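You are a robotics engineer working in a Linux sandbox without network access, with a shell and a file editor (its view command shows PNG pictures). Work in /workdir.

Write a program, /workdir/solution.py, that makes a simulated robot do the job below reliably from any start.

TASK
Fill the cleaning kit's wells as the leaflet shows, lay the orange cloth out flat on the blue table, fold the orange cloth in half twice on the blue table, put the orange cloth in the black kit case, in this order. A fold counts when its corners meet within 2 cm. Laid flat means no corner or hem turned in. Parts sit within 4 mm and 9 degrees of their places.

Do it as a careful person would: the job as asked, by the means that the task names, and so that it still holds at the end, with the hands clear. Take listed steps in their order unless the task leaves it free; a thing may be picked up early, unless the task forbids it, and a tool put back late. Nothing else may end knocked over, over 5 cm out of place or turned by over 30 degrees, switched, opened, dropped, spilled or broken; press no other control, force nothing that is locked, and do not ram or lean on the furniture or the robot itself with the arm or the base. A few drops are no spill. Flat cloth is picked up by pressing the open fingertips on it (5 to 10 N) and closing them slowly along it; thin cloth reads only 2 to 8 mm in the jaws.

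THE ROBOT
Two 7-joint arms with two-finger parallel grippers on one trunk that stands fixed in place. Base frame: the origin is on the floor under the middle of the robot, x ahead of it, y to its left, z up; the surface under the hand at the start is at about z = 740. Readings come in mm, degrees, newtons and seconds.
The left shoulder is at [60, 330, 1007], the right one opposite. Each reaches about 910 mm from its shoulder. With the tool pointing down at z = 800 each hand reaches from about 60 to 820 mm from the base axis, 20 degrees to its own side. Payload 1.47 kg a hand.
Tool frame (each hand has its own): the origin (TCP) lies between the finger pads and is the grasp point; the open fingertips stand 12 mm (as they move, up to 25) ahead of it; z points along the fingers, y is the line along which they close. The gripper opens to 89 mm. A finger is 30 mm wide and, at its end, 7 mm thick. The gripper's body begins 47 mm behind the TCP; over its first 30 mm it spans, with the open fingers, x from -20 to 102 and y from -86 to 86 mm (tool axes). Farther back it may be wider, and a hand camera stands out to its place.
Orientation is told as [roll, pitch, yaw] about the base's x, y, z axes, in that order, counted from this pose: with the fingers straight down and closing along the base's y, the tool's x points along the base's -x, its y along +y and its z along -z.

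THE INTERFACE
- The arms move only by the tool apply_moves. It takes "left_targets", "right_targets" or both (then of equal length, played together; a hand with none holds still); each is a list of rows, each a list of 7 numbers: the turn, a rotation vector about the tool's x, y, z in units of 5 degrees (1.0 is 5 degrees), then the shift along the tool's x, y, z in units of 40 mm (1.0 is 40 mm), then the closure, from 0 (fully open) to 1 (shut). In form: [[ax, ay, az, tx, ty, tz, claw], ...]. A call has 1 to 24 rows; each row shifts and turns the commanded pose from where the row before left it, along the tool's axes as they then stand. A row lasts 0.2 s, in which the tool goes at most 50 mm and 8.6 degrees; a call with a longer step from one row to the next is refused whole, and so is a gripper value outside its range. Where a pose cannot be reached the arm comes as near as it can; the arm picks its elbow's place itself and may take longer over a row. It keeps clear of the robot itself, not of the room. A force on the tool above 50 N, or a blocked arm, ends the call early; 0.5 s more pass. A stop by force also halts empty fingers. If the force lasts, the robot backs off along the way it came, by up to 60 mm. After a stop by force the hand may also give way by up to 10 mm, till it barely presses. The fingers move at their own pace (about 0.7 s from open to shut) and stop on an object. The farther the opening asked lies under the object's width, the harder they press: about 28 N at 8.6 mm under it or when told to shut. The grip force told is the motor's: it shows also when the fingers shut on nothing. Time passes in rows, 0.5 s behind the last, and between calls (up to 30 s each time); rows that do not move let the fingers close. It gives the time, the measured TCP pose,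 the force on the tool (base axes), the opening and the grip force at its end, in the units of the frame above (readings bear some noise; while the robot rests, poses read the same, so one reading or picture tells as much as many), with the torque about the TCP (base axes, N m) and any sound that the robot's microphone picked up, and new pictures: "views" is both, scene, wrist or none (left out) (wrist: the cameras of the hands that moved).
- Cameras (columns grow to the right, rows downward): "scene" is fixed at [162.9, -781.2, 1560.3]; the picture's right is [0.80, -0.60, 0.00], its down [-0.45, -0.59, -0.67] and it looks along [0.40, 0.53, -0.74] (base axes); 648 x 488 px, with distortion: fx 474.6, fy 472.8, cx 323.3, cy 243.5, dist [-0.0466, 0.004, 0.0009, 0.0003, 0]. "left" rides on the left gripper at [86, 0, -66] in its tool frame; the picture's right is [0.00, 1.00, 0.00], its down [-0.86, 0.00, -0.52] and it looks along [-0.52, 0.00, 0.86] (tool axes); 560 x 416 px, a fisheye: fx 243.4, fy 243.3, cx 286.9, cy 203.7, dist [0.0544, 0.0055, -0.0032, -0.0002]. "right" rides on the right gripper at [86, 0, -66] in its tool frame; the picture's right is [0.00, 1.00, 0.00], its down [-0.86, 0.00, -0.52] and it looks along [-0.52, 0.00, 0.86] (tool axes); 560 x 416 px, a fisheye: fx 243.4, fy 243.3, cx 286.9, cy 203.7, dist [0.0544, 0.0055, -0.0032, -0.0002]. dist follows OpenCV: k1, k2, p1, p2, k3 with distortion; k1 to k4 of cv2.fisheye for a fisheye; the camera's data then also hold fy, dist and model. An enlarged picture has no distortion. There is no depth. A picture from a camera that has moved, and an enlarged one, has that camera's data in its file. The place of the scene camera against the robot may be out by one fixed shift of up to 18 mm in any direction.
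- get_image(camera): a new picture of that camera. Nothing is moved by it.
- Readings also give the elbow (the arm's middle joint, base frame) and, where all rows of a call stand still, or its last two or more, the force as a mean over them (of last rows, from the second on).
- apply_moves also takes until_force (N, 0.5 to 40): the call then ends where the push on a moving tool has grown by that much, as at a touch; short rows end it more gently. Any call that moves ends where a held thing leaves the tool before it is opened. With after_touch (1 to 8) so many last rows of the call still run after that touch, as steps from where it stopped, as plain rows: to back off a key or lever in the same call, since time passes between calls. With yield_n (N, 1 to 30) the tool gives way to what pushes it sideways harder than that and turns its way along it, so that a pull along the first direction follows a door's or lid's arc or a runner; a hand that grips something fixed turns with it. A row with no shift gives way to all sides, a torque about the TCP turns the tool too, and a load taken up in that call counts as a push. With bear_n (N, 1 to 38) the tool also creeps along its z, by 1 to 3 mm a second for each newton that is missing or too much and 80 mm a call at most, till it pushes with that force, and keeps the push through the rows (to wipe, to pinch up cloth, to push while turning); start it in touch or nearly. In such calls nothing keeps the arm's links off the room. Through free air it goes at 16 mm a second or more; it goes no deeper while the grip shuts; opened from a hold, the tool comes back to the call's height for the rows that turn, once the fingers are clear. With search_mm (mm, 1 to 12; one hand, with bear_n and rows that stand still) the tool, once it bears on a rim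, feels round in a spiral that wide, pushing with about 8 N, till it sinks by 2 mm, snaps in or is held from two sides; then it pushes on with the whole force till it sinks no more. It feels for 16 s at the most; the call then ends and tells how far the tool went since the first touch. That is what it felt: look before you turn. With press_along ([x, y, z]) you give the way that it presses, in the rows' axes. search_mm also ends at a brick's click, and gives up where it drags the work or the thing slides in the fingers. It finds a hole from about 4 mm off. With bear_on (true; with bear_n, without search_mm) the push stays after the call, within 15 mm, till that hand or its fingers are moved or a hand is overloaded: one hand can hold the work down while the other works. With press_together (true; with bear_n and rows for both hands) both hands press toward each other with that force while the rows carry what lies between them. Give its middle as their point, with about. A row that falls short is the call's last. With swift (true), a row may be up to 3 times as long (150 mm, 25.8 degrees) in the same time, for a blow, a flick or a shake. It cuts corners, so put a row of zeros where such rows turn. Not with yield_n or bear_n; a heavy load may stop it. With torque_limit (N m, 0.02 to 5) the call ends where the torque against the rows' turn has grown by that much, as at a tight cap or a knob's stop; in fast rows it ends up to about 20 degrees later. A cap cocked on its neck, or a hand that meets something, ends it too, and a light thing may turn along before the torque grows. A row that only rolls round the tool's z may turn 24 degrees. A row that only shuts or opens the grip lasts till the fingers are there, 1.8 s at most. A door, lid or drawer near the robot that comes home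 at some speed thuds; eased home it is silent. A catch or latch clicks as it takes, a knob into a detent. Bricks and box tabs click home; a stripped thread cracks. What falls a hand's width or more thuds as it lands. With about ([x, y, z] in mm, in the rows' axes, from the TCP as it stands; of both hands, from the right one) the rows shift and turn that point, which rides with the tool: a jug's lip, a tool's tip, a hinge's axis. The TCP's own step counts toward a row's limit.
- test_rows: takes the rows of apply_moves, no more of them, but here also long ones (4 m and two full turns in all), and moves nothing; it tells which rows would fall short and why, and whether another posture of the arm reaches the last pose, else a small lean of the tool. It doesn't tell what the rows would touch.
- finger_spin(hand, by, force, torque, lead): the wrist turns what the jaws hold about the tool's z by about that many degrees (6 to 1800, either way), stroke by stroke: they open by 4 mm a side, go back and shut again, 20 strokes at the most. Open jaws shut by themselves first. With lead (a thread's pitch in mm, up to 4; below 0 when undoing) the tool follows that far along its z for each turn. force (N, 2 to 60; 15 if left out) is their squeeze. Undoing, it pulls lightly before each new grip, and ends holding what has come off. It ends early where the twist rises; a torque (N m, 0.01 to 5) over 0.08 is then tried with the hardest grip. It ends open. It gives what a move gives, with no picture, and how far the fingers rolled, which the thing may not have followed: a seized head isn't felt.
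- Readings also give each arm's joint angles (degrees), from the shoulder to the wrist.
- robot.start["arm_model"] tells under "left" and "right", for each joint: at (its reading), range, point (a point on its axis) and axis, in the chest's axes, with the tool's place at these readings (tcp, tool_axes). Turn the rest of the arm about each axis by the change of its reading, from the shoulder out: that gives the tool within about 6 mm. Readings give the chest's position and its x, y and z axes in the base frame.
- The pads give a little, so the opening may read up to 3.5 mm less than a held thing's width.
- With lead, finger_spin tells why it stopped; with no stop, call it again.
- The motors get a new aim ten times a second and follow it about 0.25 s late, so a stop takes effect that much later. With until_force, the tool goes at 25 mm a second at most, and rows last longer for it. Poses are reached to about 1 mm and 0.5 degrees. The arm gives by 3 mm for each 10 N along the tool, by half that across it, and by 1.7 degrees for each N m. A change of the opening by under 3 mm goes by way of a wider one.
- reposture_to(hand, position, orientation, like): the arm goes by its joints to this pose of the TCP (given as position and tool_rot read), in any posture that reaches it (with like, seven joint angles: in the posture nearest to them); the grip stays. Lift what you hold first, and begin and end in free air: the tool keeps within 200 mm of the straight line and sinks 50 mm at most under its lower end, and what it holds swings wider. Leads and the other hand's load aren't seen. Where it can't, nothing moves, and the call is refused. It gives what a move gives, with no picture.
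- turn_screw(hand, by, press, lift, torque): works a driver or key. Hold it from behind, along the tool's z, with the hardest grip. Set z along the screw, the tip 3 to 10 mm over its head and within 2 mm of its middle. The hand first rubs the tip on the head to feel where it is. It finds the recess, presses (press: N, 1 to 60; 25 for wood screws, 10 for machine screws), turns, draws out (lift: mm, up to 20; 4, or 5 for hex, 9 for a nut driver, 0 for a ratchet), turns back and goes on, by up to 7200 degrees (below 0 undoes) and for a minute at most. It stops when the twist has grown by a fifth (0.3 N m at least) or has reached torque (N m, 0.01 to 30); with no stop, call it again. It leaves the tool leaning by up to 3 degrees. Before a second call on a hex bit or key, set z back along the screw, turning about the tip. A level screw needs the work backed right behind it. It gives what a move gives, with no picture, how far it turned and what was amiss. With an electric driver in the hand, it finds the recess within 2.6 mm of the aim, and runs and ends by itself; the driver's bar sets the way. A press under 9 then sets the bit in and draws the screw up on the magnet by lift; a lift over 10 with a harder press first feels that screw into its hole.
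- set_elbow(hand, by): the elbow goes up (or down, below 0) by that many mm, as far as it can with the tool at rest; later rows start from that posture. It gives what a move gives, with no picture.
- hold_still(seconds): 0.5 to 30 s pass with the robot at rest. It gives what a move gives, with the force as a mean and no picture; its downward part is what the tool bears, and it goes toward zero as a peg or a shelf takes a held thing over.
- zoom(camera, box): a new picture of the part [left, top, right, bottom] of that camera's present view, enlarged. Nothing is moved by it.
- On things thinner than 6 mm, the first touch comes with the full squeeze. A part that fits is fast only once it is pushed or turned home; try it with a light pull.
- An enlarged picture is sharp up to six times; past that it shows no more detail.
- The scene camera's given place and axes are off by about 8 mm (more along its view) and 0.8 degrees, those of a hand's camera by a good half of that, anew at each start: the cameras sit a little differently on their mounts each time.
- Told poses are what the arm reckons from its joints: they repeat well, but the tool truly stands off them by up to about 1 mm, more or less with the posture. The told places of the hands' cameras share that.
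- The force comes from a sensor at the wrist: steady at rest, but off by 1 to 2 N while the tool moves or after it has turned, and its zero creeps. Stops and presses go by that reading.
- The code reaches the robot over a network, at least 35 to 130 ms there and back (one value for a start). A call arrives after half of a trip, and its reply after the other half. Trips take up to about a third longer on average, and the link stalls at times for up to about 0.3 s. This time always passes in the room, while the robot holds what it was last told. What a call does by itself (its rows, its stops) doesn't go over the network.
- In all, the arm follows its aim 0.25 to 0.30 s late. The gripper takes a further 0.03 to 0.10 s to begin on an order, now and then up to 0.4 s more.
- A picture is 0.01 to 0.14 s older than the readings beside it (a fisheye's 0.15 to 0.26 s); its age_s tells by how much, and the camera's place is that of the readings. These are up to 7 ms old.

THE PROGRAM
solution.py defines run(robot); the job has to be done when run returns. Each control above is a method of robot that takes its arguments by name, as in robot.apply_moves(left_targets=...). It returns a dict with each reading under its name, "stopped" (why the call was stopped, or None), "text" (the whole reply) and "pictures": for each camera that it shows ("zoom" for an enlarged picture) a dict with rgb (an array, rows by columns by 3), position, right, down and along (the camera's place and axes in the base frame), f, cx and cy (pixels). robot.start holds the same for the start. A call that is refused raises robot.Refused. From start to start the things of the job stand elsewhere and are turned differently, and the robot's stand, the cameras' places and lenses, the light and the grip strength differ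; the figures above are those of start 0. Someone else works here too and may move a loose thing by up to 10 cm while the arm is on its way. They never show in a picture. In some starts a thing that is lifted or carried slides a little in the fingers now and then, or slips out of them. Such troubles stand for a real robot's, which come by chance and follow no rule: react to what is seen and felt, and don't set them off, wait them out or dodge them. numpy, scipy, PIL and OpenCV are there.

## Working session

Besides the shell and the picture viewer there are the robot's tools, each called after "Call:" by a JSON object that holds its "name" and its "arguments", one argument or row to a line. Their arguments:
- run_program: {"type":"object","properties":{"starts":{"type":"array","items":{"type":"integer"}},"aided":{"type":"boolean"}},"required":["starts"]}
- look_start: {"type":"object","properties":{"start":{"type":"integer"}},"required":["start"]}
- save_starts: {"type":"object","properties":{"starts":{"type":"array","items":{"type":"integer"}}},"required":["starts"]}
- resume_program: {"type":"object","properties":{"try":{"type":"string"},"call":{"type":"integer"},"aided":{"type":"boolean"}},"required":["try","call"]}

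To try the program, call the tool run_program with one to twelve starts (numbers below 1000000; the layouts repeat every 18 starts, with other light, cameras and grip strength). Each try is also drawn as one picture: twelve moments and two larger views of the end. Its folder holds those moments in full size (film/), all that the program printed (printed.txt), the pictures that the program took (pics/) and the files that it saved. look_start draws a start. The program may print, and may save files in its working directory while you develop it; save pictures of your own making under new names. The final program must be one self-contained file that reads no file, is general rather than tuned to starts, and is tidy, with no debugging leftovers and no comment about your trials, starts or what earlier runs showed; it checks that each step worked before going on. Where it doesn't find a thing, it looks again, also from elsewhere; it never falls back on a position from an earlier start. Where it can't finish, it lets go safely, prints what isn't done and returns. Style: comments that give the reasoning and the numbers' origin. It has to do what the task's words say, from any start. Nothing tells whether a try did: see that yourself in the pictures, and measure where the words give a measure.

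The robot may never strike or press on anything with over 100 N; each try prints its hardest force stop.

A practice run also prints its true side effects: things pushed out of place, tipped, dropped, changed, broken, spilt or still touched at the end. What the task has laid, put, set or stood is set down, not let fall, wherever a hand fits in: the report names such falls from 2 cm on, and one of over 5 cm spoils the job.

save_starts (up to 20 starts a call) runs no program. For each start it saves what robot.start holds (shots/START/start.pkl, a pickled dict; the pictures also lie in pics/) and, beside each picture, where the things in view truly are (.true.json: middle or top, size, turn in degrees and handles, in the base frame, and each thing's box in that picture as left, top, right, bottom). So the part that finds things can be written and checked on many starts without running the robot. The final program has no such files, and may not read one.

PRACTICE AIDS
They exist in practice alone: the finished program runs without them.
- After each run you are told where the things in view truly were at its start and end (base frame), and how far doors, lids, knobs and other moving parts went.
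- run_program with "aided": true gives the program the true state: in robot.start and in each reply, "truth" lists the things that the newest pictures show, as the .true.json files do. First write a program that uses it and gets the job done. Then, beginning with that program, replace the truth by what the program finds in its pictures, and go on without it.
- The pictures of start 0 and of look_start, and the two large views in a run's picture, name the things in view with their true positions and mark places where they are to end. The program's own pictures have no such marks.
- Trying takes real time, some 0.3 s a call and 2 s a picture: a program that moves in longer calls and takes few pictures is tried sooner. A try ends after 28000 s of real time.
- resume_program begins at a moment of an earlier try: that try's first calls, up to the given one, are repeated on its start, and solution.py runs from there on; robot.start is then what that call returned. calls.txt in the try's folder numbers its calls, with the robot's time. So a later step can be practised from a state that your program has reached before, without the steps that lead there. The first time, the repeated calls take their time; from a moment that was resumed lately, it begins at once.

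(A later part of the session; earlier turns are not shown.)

```bash
cd /workdir; dev/S 046; dev/F2 fold_once '046/*' | sed -E 's/\|N.*\|Fclose/|/; s/ +/ /g'; dev/F2 fold_again '046/*' | sed -E 's/\|N.*\|Fclose/|/; s/ +/ /g'
```

```text
046/0 659s one@98: 0.55 | slide@114: 0.56 | hem@126: 0.82 | slide@151: 0.68 | hem@163: 1.01 l0,4,4,-1 z1,1,5,3 | once@187: s298,147,300,151 0-1(-6,2,2) 3-2(-4,2,1) | again@222: s151,149,150,151 0(1,5,2) 3(-4,7,4) 2(-8,-1,5) MAX 11 | stow@274: s146,165,149,151 0(1,-1,1) 2(-31,-6,2) 1(-9,-3,5) MAX 32 | <all done>
046/2 222s <swab tube: r7 (right hand): SLIP> | <swab tube: it had fallen over> | <swab tube: it is no longer where it was seen> | <swab tube: it is no longer where it was seen> | <swab tube: it is no longer where it was seen> | <swab tube: it is no longer where it was seen> | <swab tube: it is no longer where it was seen> | <swab tube: it is no longer where it was seen> | <swab tube: it is no longer where it was seen> | <swab tube: it is no longer where it was seen> | <swab tube: it is no longer where it was seen> | <giving up: not in its well: swab tube, reel cleaner> | <not done: filling the kit's wells; laying the cloth flat; folding the cloth; putting the cloth in the case>
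046/3 651s one@98: 0.49 | slide@114: 0.48 | hem@126: 0.91 l12,5,15,-1 z1,10,1,1 | smooth@150: 0.93 l10,3,12,0 z1,14,1,1 | hem@168: 1.01 l0,5,2,1 z1,1,5,1 | once@193: s301,149,301,150 0-3(-2,-2,4) 1-2(-1,-7,7) | again@225: s149,149,153,150 1(-5,-1,5) 0(-7,0,6) 3(-12,-3,6) MAX 14 | stow@277: s148,153,157,141 0(5,4,1) 1(1,2,1) 2(1,3,7) MAX 8 | <all done>
046/4 637s one@100: 0.62 | hem@116: 0.86 | hem@140: 1.01 l2,3,2,1 z1,1,6,1 | once@165: s300,148,300,152 0-3(-3,-1,2) 1-2(2,-5,0) | again@200: s154,149,151,151 1(-5,-1,1) 0(-11,0,2) 3(-16,-4,3) MAX 17 | stow@254: s142,157,157,142 0(4,0,2) 1(7,6,2) 2(4,6,4) MAX 9 | <all done>
046/5 1026s one@99: 0.39 | one@116: 0.54 | <r3 (left hand): SLIP> | hem@134: 0.57 | draw_back@151: 0.61 | hem@163: 0.70 | slide@187: 0.70 | hem@198: 0.99 l1,4,6,3 z5,1,4,12 | once@223: s302,148,296,149 0-3(-7,-7,-1) 1-2(-2,-5,3) | again@255: s151,136,151,148 2(-8,-13,2) 1(-13,-10,6) 3(-14,-13,7) MAX 20 | <folding the cloth: the corners do not meet> | again@255: s153,137,150,150 2(-8,-13,2) 1(-13,-10,6) 3(-14,-13,7) MAX 20 | one@309: 0.33 | hem@326: 0.28 | one@351: 0.30 | <miss> | one@367: 0.31 | slide@382: 0.32 | hem@394: 0.34 | slide@417: 0.31 | <r1 (left hand): SLIP> | hem@429: 0.30 | !!LIMIT
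046/7 537s one@109: 0.49 | hem@125: 0.98 l3,7,1,1 z1,8,1,1 | once@151: s299,148,299,149 0-1(3,-1,2) 3-2(-2,0,3) | again@183: s153,148,149,150 3(-2,1,2) 0(-2,-6,3) 1(-5,-4,5) MAX 8 | stow@224: s147,151,153,117 0(3,3,1) 3(9,2,2) 2(6,-2,13) MAX 14 | <all done>
046/8 603s one@100: 0.73 | <the left hand fell short of its goal> | hem@116: 0.85 | draw_back@134: 0.85 | hem@145: 1.00 l1,2,5,1 z1,6,1,1 | once@171: s298,148,299,148 0-3(0,-3,-2) 1-2(4,-2,-3) | again@204: s156,148,149,150 1(9,7,1) 0(3,2,2) 2(11,12,2) MAX 16 | stow@243: s135,151,139,146 3(0,-5,2) 1(14,-6,3) 2(27,-4,4) MAX 28 | <all done>
046/10 881s <swab tube: r5 (right hand): SLIP> | <reel cleaner: r1 (right hand): SLIP> | <reel cleaner: it had fallen over> | <reel cleaner: r13 (right hand): SLIP> | <reel cleaner: it had fallen over> | one@194: 0.45 | <the left hand fell short of its goal> | hem@210: 0.56 | draw_back@234: 0.56 | hem@245: 0.88 | slide@270: 0.84 | hem@282: 0.99 l0,4,3,-1 z3,1,3,2 | once@308: s295,147,297,148 0-1(-5,-2,2) 3-2(-5,-1,1) | again@343: s148,148,151,147 0(-1,5,2) 3(2,7,4) 2(-4,0,5) MAX 9 | stow@393: s148,139,136,150 3(8,0,1) 0(9,-1,3) 1(1,-3,4) MAX 10 | <all done>
046/12 811s one@104: 0.17 | one@122: 0.48 | one@139: 0.50 | one@156: 0.48 | hem@174: 0.66 | hem@199: 0.98 l3,2,3,2 z1,1,6,7 | once@225: s296,146,296,148 0-1(1,-4,4) 3-2(-7,-4,0) | again@258: s143,148,148,147 0(-3,-1,3) 2(-9,-1,5) 3(-5,4,5) MAX 10 | <solvent bottle: the fingers did not close on it> | stow@345: s145,145,152,148 3(8,2,1) 0(2,-1,2) 1(1,-2,7) MAX 10 | <all done>
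046/14 627s slide@98: 0.35 | hem@111: 1.00 l-1,7,2,0 z1,1,3,1 | <folding the cloth: r4 (left hand): SLIP> | once@135: s299,290,298,298 0-3(-295,-14,-6) 1-2(-290,-17,-18) | draw_back@177: 1.01 l1,2,1,1 z1,1,3,1 | once@188: s297,150,301,150 0-3(4,-1,2) 1-2(-2,-2,3) | again@222: s157,148,151,149 1(-1,2,2) 0(-6,-8,3) 3(-10,-6,7) MAX 14 | stow@274: s142,164,155,142 0(-2,3,2) 1(10,6,3) 2(6,3,4) MAX 12 | <all done>
046/15 617s one@98: 0.42 | slide@115: 0.42 | hem@127: 0.77 | slide@152: 0.75 | hem@163: 1.03 l0,2,4,-1 z1,1,4,1 | once@188: s305,152,302,152 0-1(-6,4,2) 3-2(1,3,4) | again@220: s152,149,154,154 0(4,6,2) 2(-5,2,4) 3(-2,3,4) MAX 10 | stow@260: s152,149,144,151 3(5,1,1) 0(13,2,2) 1(4,-2,10) MAX 13 | <all done>
046/17 1042s one@98: 0.48 | slide@114: 0.48 | hem@127: 0.97 l8,4,2,0 z1,1,6,2 | once@153: s297,146,296,149 0-3(0,-2,1) 1-2(-3,2,8) | again@184: s158,146,145,148 2(4,13,3) 3(-2,1,4) 1(8,15,5) MAX 18 | stow@225: s162,211,171,149 3(-206,87,0) 0(-203,85,1) 2(9,-64,11) MAX 263 | <the cloth does not lie folded in the tray> | stow@225: s164,219,177,150 3(-206,87,0) 0(-203,85,1) 2(9,-64,11) MAX 263 | fetch@279: 0.19 | one@300: 0.47 | <the left hand fell short of its goal> | hem@316: 0.55 | draw_back@334: 0.57 | hem@345: 0.77 | slide@369: 0.66 | hem@380: 0.99 l0,6,3,1 z1,1,6,1 | once@405: s300,148,295,148 0-1(5,-5,-10) 3-2(8,2,-9) | !!LIMIT
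046/0 -12, -9 -13, 1 | 0, 0 0, 0 |Frest 3, -1 1, 0 |off -6, 2 -4, 2 [[-0.0,0.2],[0.1,0.1]]
046/3 -10,-12 -14, -8 | -3, -8 -10, -7 |Frest -2, 0 3, 0 |off -1, -7 -2, -2 [[-3.1,-7.0],[-9.7,-6.8]]
046/4 -16, -6 -14, -4 | -1, 0 1, 0 |Frest 1, 1 1, 0 |off 2, -5 -3, -1 [[-0.5,0.2],[0.4,0.0]]
046/5 -13, -6 -14, 2 | 0, 0 1, 1 |Frest 1, -1 1, -2 |off -2, -5 -7, -7 [[-0.1,-0.1],[0.1,-0.1]]
046/7 -21, -9 -16, -1 | 0, 0 0, 0 |Frest 6, -1 -1, 0 |off -2, 0 3, -1 [[0.0,0.0],[-0.0,-0.0]]
046/8 -15, -3 -14, -3 | 0, -1 0, 0 |Frest 5, 0 -1, 0 |off -4, 2 0, 3 [[0.0,0.1],[0.1,0.1]]
046/10 -15, -1 -16, -3 | -17, 10 -2, 11 |Frest 1, 0 3, 1 |off -5, -2 -5, -1 [[-16.4,9.0],[0.0,0.0]]
046/12 -16, -9 -16, 5 | 0, 0 0, 0 |Frest 0, 0 3, 0 |off 1, -4 -7, -4 [[0.0,0.0],[0.6,-0.2]]
046/14 -15,-11 -15, -7 | -3, -9 -12, -8 |Frest 4, 1 5, 3 |off -2, -2 4, -1 [[-3.9,-7.9],[0.0,0.0]]
046/15 -15, -4 -14, -2 | 0, 0 0, 0 |Frest 2, 0 0, 1 |off -6, 4 1, 3 [[0.9,0.0],[0.0,0.0]]
046/17 -19,-13 -14, -7 | -3, -4 -5, -4 |Frest 7, 2 -2, 2 |off -3, 2 0, -2 [[0.0,0.0],[-4.8,-4.0]]
046/17 -13, 6 -12, -9 | 0, 0 0, 0 |Frest 1, 0 1, 0 |off -8, -2 -5, 5 [[0.0,0.0],[0.1,-0.1]]
046/0 -16, -4 -14, 0 | -7, 2 -7, 1 |Frest 0, 0 0, 0 |off -8, -1 -5, 2 [[-5.3,2.1],[-6.3,1.6]]
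046/3 -10, 1 -13, 4 | 0, 0 0, 0 |Frest -1, -1 1, -3 |off -12, -3 -2, 1 [[0.1,-0.0],[0.0,0.0]]
046/4 -14, -2 -15, 0 | -1, 0 -1, 0 |Frest 1, 1 1, 0 |off -11, -3 -11, 0 [[0.1,-0.1],[-0.2,0.1]]
046/5 -13, 9 -6, 10 | -2, -1 -3, -2 |Frest 2, 0 4, 1 |off 8, 13 -1, -3 [[0.4,-0.4],[-2.2,-0.4]]
046/7 -14, -1 -15, 1 | -6, -2 -7, -3 |Frest 0, -1 1, 0 |off -5, -4 0, -7 [[0.0,0.0],[-6.6,-2.0]]
046/8 -19, -2 -17, 2 | 0, 0 0, 0 |Frest 2, 0 2, 1 |off -6, -5 -11,-12 [[-0.8,0.3],[0.2,0.2]]
046/10 -18, -6 -19, -3 | -9, 2 -9, 2 |Frest 1, 0 1, 0 |off -4, 0 3, 2 [[-5.8,1.9],[0.0,0.0]]
046/12 -16, -5 -14, -4 | -4, -1 -4, -1 |Frest 0, 0 1, 0 |off -5, 4 -6, 0 [[-0.7,-0.9],[-2.8,-0.8]]
046/14 -15, -2 -16, 0 | -12, -2 -12, -3 |Frest 0, 0 1, 0 |off -10, -6 -5,-10 [[-10.4,-2.9],[-12.0,-2.2]]
046/15 -14, -5 -13, 6 | 0, 0 0, 0 |Frest -1, 1 0, 1 |off -5, 2 -6, -3 [[0.4,-0.1],[0.4,-0.6]]
046/17 -13, 0 -14, 2 | -9, -3 -9, -4 |Frest 0, 0 4, -1 |off -6,-12 -8,-15 [[-8.2,-3.8],[-8.9,-3.4]]
```

```bash
cd /workdir && ls && wc -l src/*.py && cat src/p4_cloth.py
```

```text
__pycache__
build.sh
dev
pics
runs
shots
solution.py
src
src_042
src_043
start0
  275 src/p1_base.py
  213 src/p2_eyes.py
  366 src/p3_kit.py
  630 src/p4_cloth.py
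   44 src/p5_run.py
 1528 total


# ------------------------------------------------------------------------ seeing the cloth

SIDE = 297.0  # of the square cloth, measured lying flat
FAR, LEFT, NEAR, RIGHT = range(4)  # its sides

# A place to pinch: a point of the edge, the way into the cloth, how much it looks like a
# corner (0 to 1), and how far along the outline it lies.
Spot = namedtuple('Spot', 'xy inward quality along', defaults=[1.0, 0])


def bell(value, width):
    return np.exp(-0.5 * (value / width) ** 2)


class Hem(namedtuple('Hem', 'left right length score', defaults=[1.0])):
    """Its two ends are spots, named as they lie once the hem faces the robot."""

    def swing(self):
        """Its angle to the table's near edge."""
        return wrap(heading(self.left.xy - self.right.xy) - 90)


def aligned(pics, grid):
    """Shift each camera so that the bare table coincides: postures leave errors of up to 3 mm."""
    matches = [(i, j, table_matches(pics[i], pics[j], grid)) for i, j in combinations(range(len(pics)), 2)]

    def moved(shifts):
        return [remounted(pic, shift) for pic, shift in zip(pics, shifts.reshape(-1, 6))]

    def misfit(shifts):
        now = moved(shifts)
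        prior = shifts.reshape(-1, 6) / [3, 3, 3, 0.5, 0.5, 0.5]
        return np.concatenate([mismatch(now[i], now[j], pairs) for i, j, pairs in matches] + [prior.ravel()])

    return moved(robust_fit(misfit, np.zeros(6 * len(pics))))


def largest_patch(mask):
    contours, _ = cv2.findContours(mask.astype(np.uint8), cv2.RETR_EXTERNAL, cv2.CHAIN_APPROX_NONE)
    return max(contours, key=cv2.contourArea, default=None)


def evenly(loop):
    """A closed curve resampled to points 1 mm apart in plan."""
    loop = np.vstack([loop, loop[:1]])
    run_length = np.append(0, np.cumsum(norm(np.diff(loop[:, :2], axis=0))))
    return np.column_stack([np.interp(np.arange(run_length[-1]), run_length, column) for column in loop.T])


class Shape:
    """The cloth's outline, anticlockwise, with each point's height over the table."""

    def __init__(self, pics, grid):
        depths = []  # for each picture, how deep each place on the table lies in the cloth's silhouette
        for pic in pics:
            contour = largest_patch(grid.share(pic, 'orange') > 0.5)
            mask = cv2.drawContours(np.zeros(grid.xy.shape[:2], np.uint8), [contour], 0, 1, -1)
            inner, outer = (cv2.distanceTransform(m, cv2.DIST_L2, 5) for m in (mask, 1 - mask))
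            depths.append(cv2.GaussianBlur(inner - outer - mask + 0.5, (0, 0), 1))
        loop = evenly(gaussian_filter1d(grid.point(contour[:, 0, ::-1]), 1.2, axis=0, mode='wrap'))
        # A point's height is the one at which it lies on the other silhouettes' edges too.
        heights = np.arange(-3, 70, 0.5)
        pixels = project(pics[-1], at(loop, TABLE_Z))
        trials = np.array([on_plane(pics[-1], pixels, TABLE_Z + height) for height in heights])
        misses = sum(np.minimum(abs(grid.read(depth, on_plane(pic, project(pic, trials), TABLE_Z)[..., :2]) - 0.5), 8)
                     for pic, depth in zip(pics[:-1], depths))
        best = (gaussian_filter1d(misses, 3, axis=1, mode='wrap') + 0.02 * heights[:, None]).argmin(0)
        height = gaussian_filter1d(heights[best], 1.5, mode='wrap')
        points = evenly(on_plane(pics[-1], pixels, TABLE_Z + height[:, None]))
        self.xy, self.height = points[:, :2], points[:, 2] - TABLE_Z
        self.polygon = self.xy.astype(np.float32)
        moments = cv2.moments(self.polygon)
        self.area = moments['m00']
        self.middle = np.array([moments['m10'], moments['m01']]) / self.area

    def depth(self, xy):
        return cv2.pointPolygonTest(self.polygon, (float(xy[0]), float(xy[1])), True)

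    def edges(self, first, last):
        """For every point, the stretch from `first` to `last` mm further on: its start, its
        way, and how much it looks like a hem, which is straight and lies on the table."""
        steps = np.linspace(first, last, 13).astype(int)
        points = np.array([np.roll(self.xy, -step, 0) for step in steps])
        way = unit(points[-1] - points[0])
        stray = abs(cross(points - points[0], way)).max(0)
        height = np.median([np.roll(self.height, -step) for step in steps], 0)
        return points[0], way, bell(stray, 5) * (0.25 + 0.75 * bell(np.maximum(height - 3, 0), 6))

    def corners(self):
        """Likely corners, best first. A creased tip is blunt, so hems that stop short count too."""
        found = []
        for short, trust in ((4, 1.0), (14, 0.85), (26, 0.7)):
            (a, way_a, hem_a), (b, way_b, hem_b) = (self.edges(s * short, s * (short + 36)) for s in (1, -1))
            sine = np.maximum(cross(way_a, way_b), 0.3)
            angle = np.degrees(np.arctan2(cross(way_a, way_b), np.sum(way_a * way_b, 1))) % 360
            back_a, back_b = cross(a - b, way_b) / sine, cross(a - b, way_a) / sine
            quality = trust * hem_a * hem_b * bell(angle - 90, 15) * bell(back_a - back_b, 15)
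            found += map(Spot, a - way_a * back_a[:, None], unit(way_a + way_b), quality, range(len(a)))
        spots = []
        for spot in sorted((s for s in found if s.quality > 0.005), key=lambda s: -s.quality):
            if all(abs(wrap(spot.along - other.along, len(self.xy))) > 45 for other in spots):
                spots.append(spot)
        return spots

    def hems(self):
        """The stretches of the outline that look like a hem or a part of one."""
        corners, found = self.corners(), []
        for first, last in permutations(corners, 2):
            length = (last.along - first.along) % len(self.xy)
            points = np.roll(self.xy, -first.along, 0)[:length]
            low = np.mean(np.roll(self.height, -first.along)[:length] < 5)  # a folded edge stands higher
            # Blunt tips and pleats shorten the outline between them, but nothing lengthens it.
            fit = bell(min(length - SIDE + 15, 0), 60) * bell(max(length - SIDE, 0), 15)
            if norm(first.xy - last.xy) > 170 and abs(cross(points - first.xy, unit(last.xy - first.xy))).max() < 70:
                found.append(Hem(first, last, length, first.quality * last.quality * fit * min(0.3 + 1.5 * low, 1)))
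        for corner in corners:
            for sense in (1, -1):
                end = self.hem_end(corner, sense)
                if end:
                    length = norm(end.xy - corner.xy)
                    found.append(Hem(*(corner, end)[::sense], length, 0.6 * corner.quality ** 2 * length / SIDE))
        return found

    def hem_end(self, corner, sense):
        """Where the hem from this corner ends at a fold, if two hands have room on it till there."""
        points = np.take(self.xy, corner.along + sense * np.arange(int(SIDE)), 0, mode='wrap')
        ways = unit(points[14:] - points[:-14])
        bends = sense * cross(ways[:-14], ways[14:])
        sharp = np.flatnonzero(abs(bends[20:]) > 0.4) + 20
        if not len(sharp) or sharp[0] < 128 or bends[sharp[0]] < 0:
            return None
        end = sharp[0] + 14 + bends[sharp[0]:][:16].argmax()
        spot = Spot(points[end], turned(unit(points[end - 45] - points[end - 5]), -45 * sense))
        return spot if self.depth(spot.xy + 55 * spot.inward) > 15 else None

    def inner_spots(self):
        """Spots 52 inside the corners and, for when none can be had, inside the rest of the outline."""
        inward = left_of(unit(np.roll(self.xy, -15, 0) - np.roll(self.xy, 15, 0)))
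        rest = [Spot(self.xy[i], inward[i], norm(self.xy[i] - self.middle) / 5000) for i in range(0, len(inward), 25)]
        spots = [spot._replace(xy=spot.xy + 52 * spot.inward) for spot in self.corners() + rest]
        return [spot for spot in spots if self.depth(spot.xy) > 15] + [Spot(self.middle, inward[0], 0.001)]

    def quad(self):
        """Where the four best straight edges meet: far left, near left, near right, far right."""
        corners = cv2.boxPoints(cv2.minAreaRect(self.polygon)).astype(float)
        corners = np.array(sorted(corners, key=lambda c: heading(c - self.middle) % 360))
        for _ in range(2):
            lines = []
            for a, b in zip(corners, np.roll(corners, -1, 0)):
                probes = a + np.outer(np.linspace(0.14, 0.86, 30), b - a)
                nearest = self.polygon[norm(self.xy - probes[:, None]).argmin(1)]
                way, point = cv2.fitLine(nearest, cv2.DIST_HUBER, 0, 0.01, 0.01).reshape(2, 2)
                lines.append([*left_of(way), left_of(way) @ point])
            pairs = np.stack([np.roll(lines, 1, 0), lines], 1)
            corners = np.array([np.linalg.lstsq(pair[:, :2], pair[:, 2], rcond=None)[0] for pair in pairs], float)
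        return corners

    def sides(self):
        """The lengths of the far, left, near and right sides."""
        corners = self.quad()
        return norm(corners - np.roll(corners, 1, 0))

    def lacks(self):
        """How far the cloth stops short of each corner of its quad."""
        return -np.array([self.depth(corner) for corner in self.quad()])

    def is_flat(self):
        """The smallest tip that turns in lacks 13 mm, the narrowest hem 20."""
        return self.area > 0.96 * SIDE ** 2 and self.sides().min() > SIDE - 12 and self.lacks().max() < 11


def near_edge(pics, grid, guess):
    """The x at which the blue begins, or the guess if the pictures don't show it."""
    found = []
    for pic in pics:
        blue, seen = grid.share(pic, 'table'), grid.seen(pic) & (grid.share(pic, 'orange') < 0.5)
        rows = np.flatnonzero(abs(grid.xy[:, 0, 0] - guess) < 20)
        if len(rows) > 35:
            clear = seen[rows].all(0) & (blue[rows[:3]].max(0) < 0.1) & (blue[rows[-3:]].min(0) > 0.9)
            found += list(grid.xy[rows[-1], 0, 0] + 0.5 - blue[rows].sum(0)[clear])
    return float(np.median(found)) if len(found) > 60 else guess


def cloth_in(pic, grid):
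    """The middle of the cloth as the picture shows it and whether all of it is in view, or None."""
    contour = largest_patch(grid.share(pic, 'orange') > 0.5)
    if contour is None or cv2.contourArea(contour) * grid.cell ** 2 < 2000:
        return None
    rows, cols = contour[:, 0, ::-1].T
    in_view = cv2.erode(grid.seen(pic).astype(np.uint8), disc(3), borderValue=0)
    points = grid.xy[rows, cols]
    return (points.min(0) + points.max(0)) / 2, bool(in_view[rows, cols].all())


# ---------------------------------------------------------------------- handling the cloth

class Cloth:
    """Lays the cloth flat, folds it and stows it."""
    GAP = 55.0  # jaws before a pinch
    OVERHANG = 20.0  # so much stands out level over the table's edge; any more of it droops

    def __init__(self, arms, eyes, table, case, seen):
        self.arms, self.eyes, self.table, self.case = arms, eyes, table, case
        self.clearance = table.clearance(case)
        # The work is done at the table's near edge, in a lane where the right hand has 100
        # beside the case and the left wrist stays 300 from its own shoulder.
        beside = case.point(outline(0, CASE_HALF)[0])[:, 1].max() + 100 + SIDE / 2
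        lane = self.clearance[:, abs(table.grid.xy[0, :, 1] - beside) < SIDE]
        seen_edge = np.median(table.grid.xy[(lane > 40).argmax(0), 0, 0]) - 40
        self.edge = self.feel_edge(seen_edge, max(beside, 260) - SIDE / 2 + 20)
        self.place = np.array([self.edge + 40 + SIDE / 2, max(beside, 375 - self.edge / 2)])
        self.where = self.place if seen is None else seen

    def feel_edge(self, x, y):
        """Touch the table's edge, seen at about x, with the side of a finger, which is 30 wide."""
        arms, hand = self.arms, 'right'
        for away in (30, 60):
            start = by_tips(hand, (x - away, y), -18, 180, (0, 45))
            self.lean_right(start)
            arms.travel({hand: start + [0, 0, 45, 0, 0, 0]}, gaps={hand: 6})
            found = (not arms.feel({hand: start}, step=10, until_force=6)
                     and arms.feel({hand: arms.shifted(hand, (140, 0))}, step=1.25, until_force=3))
            edge = arms.tips(hand)[0] + 15
            arms.move({hand: [arms.shifted(hand, (-12, 0)), arms.shifted(hand, (-12, 0), 80)]}, step=15)
            if found:
                return edge
        raise Setback("the table's edge is not where it was seen")

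    def lean_right(self, q):
        """Bring the right hand near a pose at the edge. Rows alone may flip its wrist and drop the elbow."""
        with suppress(self.arms.robot.Refused):
            self.arms.reposture('right', q + [40, -130, TABLE_Z + 210 - q[2], 0, 0, 0], [45, -15, 5, 150, 90, 25, -35])

    def look(self, hand='left', half=270.0, height=450.0):
        """Find the cloth's outline, beginning where it was last."""
        self.arms.park(OTHER[hand])
        elsewhere = [self.place + (0, y) for y in (0, 280, -250)]
        for _ in range(6):
            pics = self.eyes.views(hand, self.where, half, height)
            grid = Grid(self.where, half + 60)
            found = [cloth_in(pic, grid) for pic in pics]
            if all(f and f[1] for f in found):
                pics = aligned(pics, grid)
                error = near_edge(pics, grid, self.edge) - self.edge  # up to 6, and a fold would double it
                shape = Shape([dict(pic, position=pic['position'] - (error, 0, 0)) for pic in pics], grid)
                self.where = shape.middle
                return shape
            if any(found):
                self.where = np.mean([f[0] for f in found if f], 0)
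            elif elsewhere:
                self.where = elsewhere.pop(0)
            half, height = 330.0, 450.0
        raise Setback('the orange cloth is not to be seen')

    # ---- pinching and letting go

    def pluck(self, hand, xy, yaw):
        """Draw up a ridge between both fingers, which takes the top layer alone."""
        force = self.press({hand: by_tips(hand, xy, 12, yaw, gap=self.GAP)}, self.GAP, 7)
        self.arms.grip({hand: 0}, rows=12, bear_n=force)
        self.arms.grip({hand: 0})
        self.check_hold([hand])

    def holds(self, hand):
        return self.arms.opening[hand] < 1 and self.arms.gap(hand) > 0.7  # one layer reads 1.5 or more

    def check_hold(self, hands):
        if not all(map(self.holds, hands)):
            raise Setback('the cloth is not in the fingers')

    def carry(self, paths, **options):
        self.arms.move(paths, **options)
        self.check_hold(paths)

    def drop(self):
        """After a setback, lower what is still held onto the table, let go and back out."""
        arms = self.arms
        hands = list(filter(self.holds, HANDS))
        for hand in HANDS:
            if hand not in hands:
                self.back_out(hand)
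< truncated lines 303-392 >
..., poses, gap, force):
        """Bear on the cloth from poses that are 12 over it. Gives the force to keep asking for."""
        arms = self.arms
        arms.travel({hand: q + [0, 0, 28, 0, 0, 0] for hand, q in poses.items()}, gaps=dict.fromkeys(poses, gap))
        arms.move(poses, step=10)
        return arms.bear(poses, force)

    def lay_by_one(self, shape):
        """Hang the cloth from near one corner and draw it over the table's edge.

        That lays the opposite corner open, with half of each of its hems at the least.
        """
        arms, hand = self.arms, 'left'

        def merit(spot):
            lean = by_tips(hand, spot.xy, 0, 180)[4:]  # a lean lifts one finger off the cloth
            return spot.quality * bell(norm(lean), 6) * self.has_room(spot.xy)

        spot = max(shape.inner_spots(), key=merit)
        if not merit(spot):
            raise Setback('no part of the cloth can be pinched')
        self.pluck(hand, spot.xy, closing_along(hand, spot.xy, spot.inward))
        path = [by_tips(hand, (self.edge + x, self.place[1] + 10), z, ABREAST[hand], (lean, 0))
                for x, z, lean in ((170, 410, 0), (-12, 410, -15), (-12, 280, -15), (250, 110, 0), (400, 30, 0))]
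        self.carry({hand: [arms.shifted(hand, z=150), path[0]]}, step=35)
        self.carry({hand: path[1:]}, step=25)
        arms.grip({hand: self.GAP}, rows=3)
        arms.move({hand: arms.shifted(hand, (-10, 0), 70)}, step=20)
        self.where = self.place + (50, 0)

    def has_room(self, xy):
        return self.table.grid.read(self.clearance, [xy])[0] > 25 and self.case.distance(xy) > 50

    def lay_by_hem(self, hem, shape):
        """Hang the cloth from a hem and draw it over the table's edge, which wipes out pleats.

        A part of a hem will do, for the hem at right angles to it then comes to lie whole.
        The cloth is turned over, so a tip that was tucked under can be stroked out afterward.
        """
        ends = dict(zip(HANDS, self.pull(hem, self.place[1] + SIDE / 2)))
        self.get_ready(ends)
        if not self.take(ends, 1 if shape.area > 0.9 * SIDE ** 2 else 3):
            raise Setback('the hem is not in the fingers')
        starts = {hand: self.arms.tips(hand)[:2] for hand in HANDS}
        # Ahead, up, roll, lean inward and lean back; the last keeps the right wrist from straightening and flipping.
        stops = ((60, 70, 45, 56, 10), (150, 120, 90, 58, 22), (150, 330, 90, 55, 25), (-8, 330, 90, 55, 25),
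                 (-8, 255, 90, 55, 25), (35, 190, 90, 55, 25), (190, 90, 120, 56, 10), (290, 40, 160, 50, 0),
                 (350, 14, 175, 45, 0))
        self.carry({hand: [by_tips(hand, starts[hand] + (x, -2 * side), z, 180 + side * roll, (-back, -side * lean))
                           for x, z, roll, lean, back in stops] for hand, side in SIDEWAYS.items()}, step=22)
        self.where = np.mean(list(starts.values()), 0) + (200, 0)
        self.withdraw(HANDS)

    # ---- working at the table's edge

    def slide(self, paths, gap):
        """Bear on the cloth under the paths' first poses and follow them; the cloth goes along."""
        arms = self.arms
        force = self.press({hand: path[0] for hand, path in paths.items()}, gap, 5)
        arms.feel({hand: path[1:] + arms.pose(hand) - path[0] for hand, path in paths.items()},
                  step=12, turn=4, bear_n=force)
        arms.move({hand: arms.shifted(hand, z=60) for hand in paths}, step=20)

    def push(self, xy, goal, angle):
        """Slide the cloth with the open fingers of one hand. It takes up 3 mm before it follows."""
        self.arms.park('right')
        q = by_tips('left', xy, 12, mid_yaw('left', xy) - angle / 2, gap=MAX_GAP)
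        shift = goal - xy + 3 * unit(goal - xy)
        self.slide({'left': np.array([q, q + [*shift, 0, angle, 0, 0]])}, MAX_GAP)
        self.where = goal

    def pulling(self, hem, y):
        """Paths that draw a hem's ends over the table's edge with the left one at y, and where they end.

        Each hand bears on the diagonal of its corner and turns that corner square to the edge.
        """
        middle, width, angle = (hem.left.xy + hem.right.xy) / 2, norm(hem.left.xy - hem.right.xy), hem.swing()
        straight = max(width, min(hem.length, SIDE) - 6)
        goal, paths = np.array([self.edge - self.OVERHANG, y - straight / 2]), {}
        inset, lean = np.interp(width, [120, 220], [48, 62]), np.interp(width, [120, 220], [28, 12])
        for hand, spot in zip(HANDS, hem):
            side, path = SIDEWAYS[hand], []
            twist = wrap(heading(spot.inward) + 45 * side - angle)
            for rest in (1, 2 / 3, 1 / 3, 0):
                outward = side * direction(90 + rest * angle)
                corner = goal + rest * (middle - goal) + outward * (straight + rest * (width - straight)) / 2
                turn = rest * (angle + twist)
                path.append(by_tips(hand, corner + inset * direction(turn - 45 * side), 12, 180 + turn, -lean * outward))
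            paths[hand] = np.array(path)
        return paths, goal + np.outer([1, -1], [0, straight / 2])

    def can_pull(self, hem):
        """Beyond 55 degrees one arm is in the other's way."""
        paths, _ = self.pulling(hem, self.place[1])
        return abs(hem.swing()) < 55 and all(stretch(hand, path[0]) < 615 and self.has_room(path[0, :2])
                                             for hand, path in paths.items())

    def pull(self, hem, y):
        """Slide the cloth by the ends of a hem, as a single layer buckles ahead of a finger."""
        paths, corners = self.pulling(hem, y)
        self.slide(paths, 6)
        self.where = corners.mean(0) + (SIDE / 2, 0)
        return corners

    def take_at_edge(self, shape, side, hands=HANDS):
        """Slide the cloth till that side juts out over the near edge, and take its ends.

        The jaws bend the hems up, which draws the far corners along by up to 20. Gives the
        corners as they lay before that, and how far the far ones were drawn.
        """
        corners, layers = np.roll(shape.quad(), NEAR - side, 0), round(SIDE ** 2 / shape.area)
        lengths = norm(corners[[1, 2]] - corners[[0, 3]])
        for slack in (4, 5, 6, 7, 8, 8):
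            near_left = np.array([self.edge - self.OVERHANG, self.place[1] + SIDE / 2])
            if abs(corners[1, 1] - near_left[1]) < 30:
                near_left[1] = corners[1, 1]
            if max(norm(corners[1] - near_left), abs(corners[2, 0] - near_left[0])) > slack:
                angle = wrap(heading(corners[1] - corners[2]) - 90)
                if layers == 1:
                    hem = Hem(Spot(corners[1], direction(angle - 45)), Spot(corners[2], direction(angle + 45)), 0)
                    self.pull(hem, near_left[1])
                else:
                    self.push(corners.mean(0), near_left + turned(corners.mean(0) - corners[1], -angle), -angle)
            else:
                ends = {hand: corners[1 + HANDS.index(hand)] for hand in hands}
                self.get_ready(ends)
                marks = self.far_marks(corners)
                if self.take(ends, layers):
                    drawn = self.far_marks(corners) - marks
                    return corners, np.where(norm(drawn)[:, None] < 30, drawn, 0)
            now = self.look(half=220, height=380)
            if now.area < 0.9 * shape.area:
                break
            # What droops is foreshortened, so the near corners are measured off from the far ones.
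            corners = now.quad()
            ways = corners[[1, 2]] - corners[[0, 3]]
            corners[1:3] = corners[[0, 3]] + unit(ways) * np.maximum(lengths, norm(ways))[:, None]
        raise Setback("the cloth could not be taken at the table's edge")

    def far_marks(self, corners):
        """Where the scene camera sees the two far corners; NaN for one that an arm may hide.

        That camera's place is off by up to 40, so only a change between two such looks tells anything.
        """
        middle = corners[[0, 3]].mean(0)
        pic, grid = self.eyes.zoom('scene', square(middle, 200)), Grid(middle, 240)
        cloth = cv2.morphologyEx(grid.share(pic, 'orange'), cv2.MORPH_OPEN, disc(4)) > 0.5
        hidden = cv2.erode((~cloth & (grid.share(pic, 'blue') < 0.5)).astype(np.uint8), disc(4)) > 0
        points, marks = grid.xy[cloth], np.full((2, 2), np.nan)
        for mark, side in zip(marks, SIDEWAYS.values()):
            tip = points[np.argsort(points @ (1, side))[-500:]]
            if len(tip) and not hidden[norm(grid.xy - tip.mean(0)) < 30].any():
                mark[:] = tip.mean(0)
        return marks

    def lower_finger(self, hand, corner, gap, depth, away, z):
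        """The pose with the lower fingertip so far in from the corner, off the table's edge and up."""
        way, rise = np.array([0, -SIDEWAYS[hand]]), gap / 2 * np.sqrt(0.5)
        return by_tips(hand, (self.edge - 17 - away, corner[1]) + way * (depth + rise), z + rise, 180, 45 * way, gap)

    def get_ready(self, corners):
        """Hold the hands open over their corners.

        The wider the jaws, the higher the upper finger passes over the cloth; but on a
        short side two of them would meet.
        """
        if 'left' not in corners:
            self.arms.park('left')
        gap = 56.0 if 0 < np.ptp([corner[1] for corner in corners.values()]) < 210 else MAX_GAP
        poses = {hand: self.lower_finger(hand, corner, gap, -19, 8, 45) for hand, corner in corners.items()}
        self.lean_right(poses['right'])
        self.arms.travel(poses, gaps=dict.fromkeys(corners, gap))

    def take(self, corners, layers):
        """Close the jaws on both faces of the overhang, reaching 26 in from each hand's corner.

        Tells whether the cloth lies flat between the jaws; if not, they let go again.
        """
        arms, wide = self.arms, self.arms.opening['right']
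        ways = {hand: np.array([0, -SIDEWAYS[hand]]) for hand in corners}
        free = {hand: arms.force(hand) for hand in corners}

        def go(stops, step):
            arms.move({hand: [self.lower_finger(hand, corners[hand], *stop) for stop in stops] for hand in corners},
                      step=step, gaps=dict.fromkeys(corners, stops[-1][0]))

        closing = [(gap, 26 + layers // 4 * 3, 0, 2 - 11 * gap / wide) for gap in np.linspace(wide, 0, 4)]
        # Once the finger touches, it only moves up and outward, or it would roll the corner under.
        go([(wide, -19, 8, -34), (wide, 32, 0, -34), (wide, 27, 5, -16), closing[0]], 10)
        go(closing[1:], 1.8)
        arms.grip(dict.fromkeys(corners, 0))
        for _ in range(3):  # closing pulls the cloth taut between two hands, whose arms give 0.7 mm a newton
            pull = min((arms.force(hand) - free[hand])[:2] @ way for hand, way in ways.items())
            if pull > 1.5 and len(ways) == 2:
                arms.move({hand: arms.shifted(hand, 0.6 * pull * way) for hand, way in ways.items()})
        flat = all(0.7 < arms.gap(hand) < 2.5 + 1.5 * layers for hand in corners)
        if not flat:
            go(closing[-2::-1], 3)
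            go([(wide, 6, 4, 0), (wide, -19, 8, 5), (wide, -19, 8, 55)], 10)
        return flat

    def withdraw(self, hands, by=30.0):
        """Raise the upper finger alone, then draw the lower one out from under the cloth.

        A folded edge springs open to some 15 mm and would stay caught in narrower jaws.
        """
        arms, gap = self.arms, 40.0
        backs = {hand: -unit(arms.pose(hand)[4:]) for hand in hands}
        rise = (gap - 6) / 2 * np.sqrt(0.5)
        arms.feel({hand: arms.shifted(hand, -rise * back, rise) for hand, back in backs.items()},
                  step=2.5, gaps=dict.fromkeys(hands, gap))
        arms.move({hand: [arms.shifted(hand, by * back, 10), arms.shifted(hand, (by + 10) * back, 80)]
                   for hand, back in backs.items()}, step=10)

    def fold(self, shape, side, short=(0, 0)):
        """Turn one side over onto the opposite one, corner onto corner or short of it by so much."""
        lengths = np.roll(shape.sides(), NEAR - side)[[LEFT, RIGHT]].clip(SIDE - 1, SIDE + 10)
        corners, drawn = self.take_at_edge(shape, side)
        aside, paths = (corners[[0, 3]] + drawn - corners[1:3])[:, 1].mean(), {}
        for hand, far, length, (ahead, _) in zip(HANDS, corners[[0, 3], 0], lengths, drawn):
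            start, sign = self.arms.tips(hand)[:2], SIDEWAYS[hand]
            inset = start[0] - (far - length) + 6  # once let go, the hem slides on by 6
            end = np.array([far + ahead - inset, start[1] + aside - sign]) - short
            paths[hand] = []
            for share in np.linspace(0, 1, 13)[1:]:  # an arc low enough never to pull at the lower half
                cosine, sine = direction(180 * share)
                xy = start + (end - start) * (1 - cosine) / 2 - (0, 2 * sign * sine)
                paths[hand].append(by_tips(hand, xy, 2 + 95 * sine + 14 * share, 180 + 175 * sign * share,
                                           (0, -sign * (45 + 15 * sine))))
        self.carry(paths, step=18)
        self.where = np.average(corners, 0, [3, 1, 1, 3])
        self.withdraw(HANDS)
        folded = self.look(half=210, height=330)
        # A half that lands short or long adds half of that to the depth, one that lands aside all of it to the width.
        excess = folded.sides() - [norm(corners[0] - corners[3]), SIDE / 2] * 2
        if (abs(excess) > [16, 11] * 2).any() or folded.lacks().max() > 25:
            raise Setback('the corners do not meet')
        return folded

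    def stow(self, shape):
        """Hang the packet from its four open corners, which keeps them together, and trail it into the tray."""
        hand = 'right'
        self.take_at_edge(shape, RIGHT, [hand])
        xy = self.arms.tips(hand)[:2]
        self.carry({hand: [by_tips(hand, xy + shift, z, yaw, (0, 45))
                           for shift, z, yaw in ((25, 60, 150), (75, 140, 105), (110, 240, 90))]}, step=15)
        tray, skew = self.case.point(TRAY_MIDDLE), wrap(self.case.yaw, 90)
        # It hangs 200 long, so at 195 its closed corner touches down in the tray's far right corner.
        stops = [by_tips(hand, tray + turned(xy, skew), z, yaw + skew, 45 * direction(450 - yaw + skew))
                 for xy, z, yaw in (((70, -70), 240, 225), ((70, -70), 195, 225), ((15, -20), 135, 215),
                                    ((-35, 22), 70, 195), ((-62, 44), 18, 182))]
        self.carry({hand: [by_tips(hand, tray + (40, 150), 250, 160, (-42, 15)), stops[0]]}, step=25)
        self.carry({hand: stops[1:]}, step=10)
        self.where = tray
        self.withdraw([hand], 26)
        packet = self.look(hand, half=150, height=330)
        if abs(turned(packet.xy - tray, -self.case.yaw)).max() > TRAY_HALF + 4 or packet.sides().max() > SIDE / 2 + 22:
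            raise Setback('the cloth does not lie folded in the tray')
```

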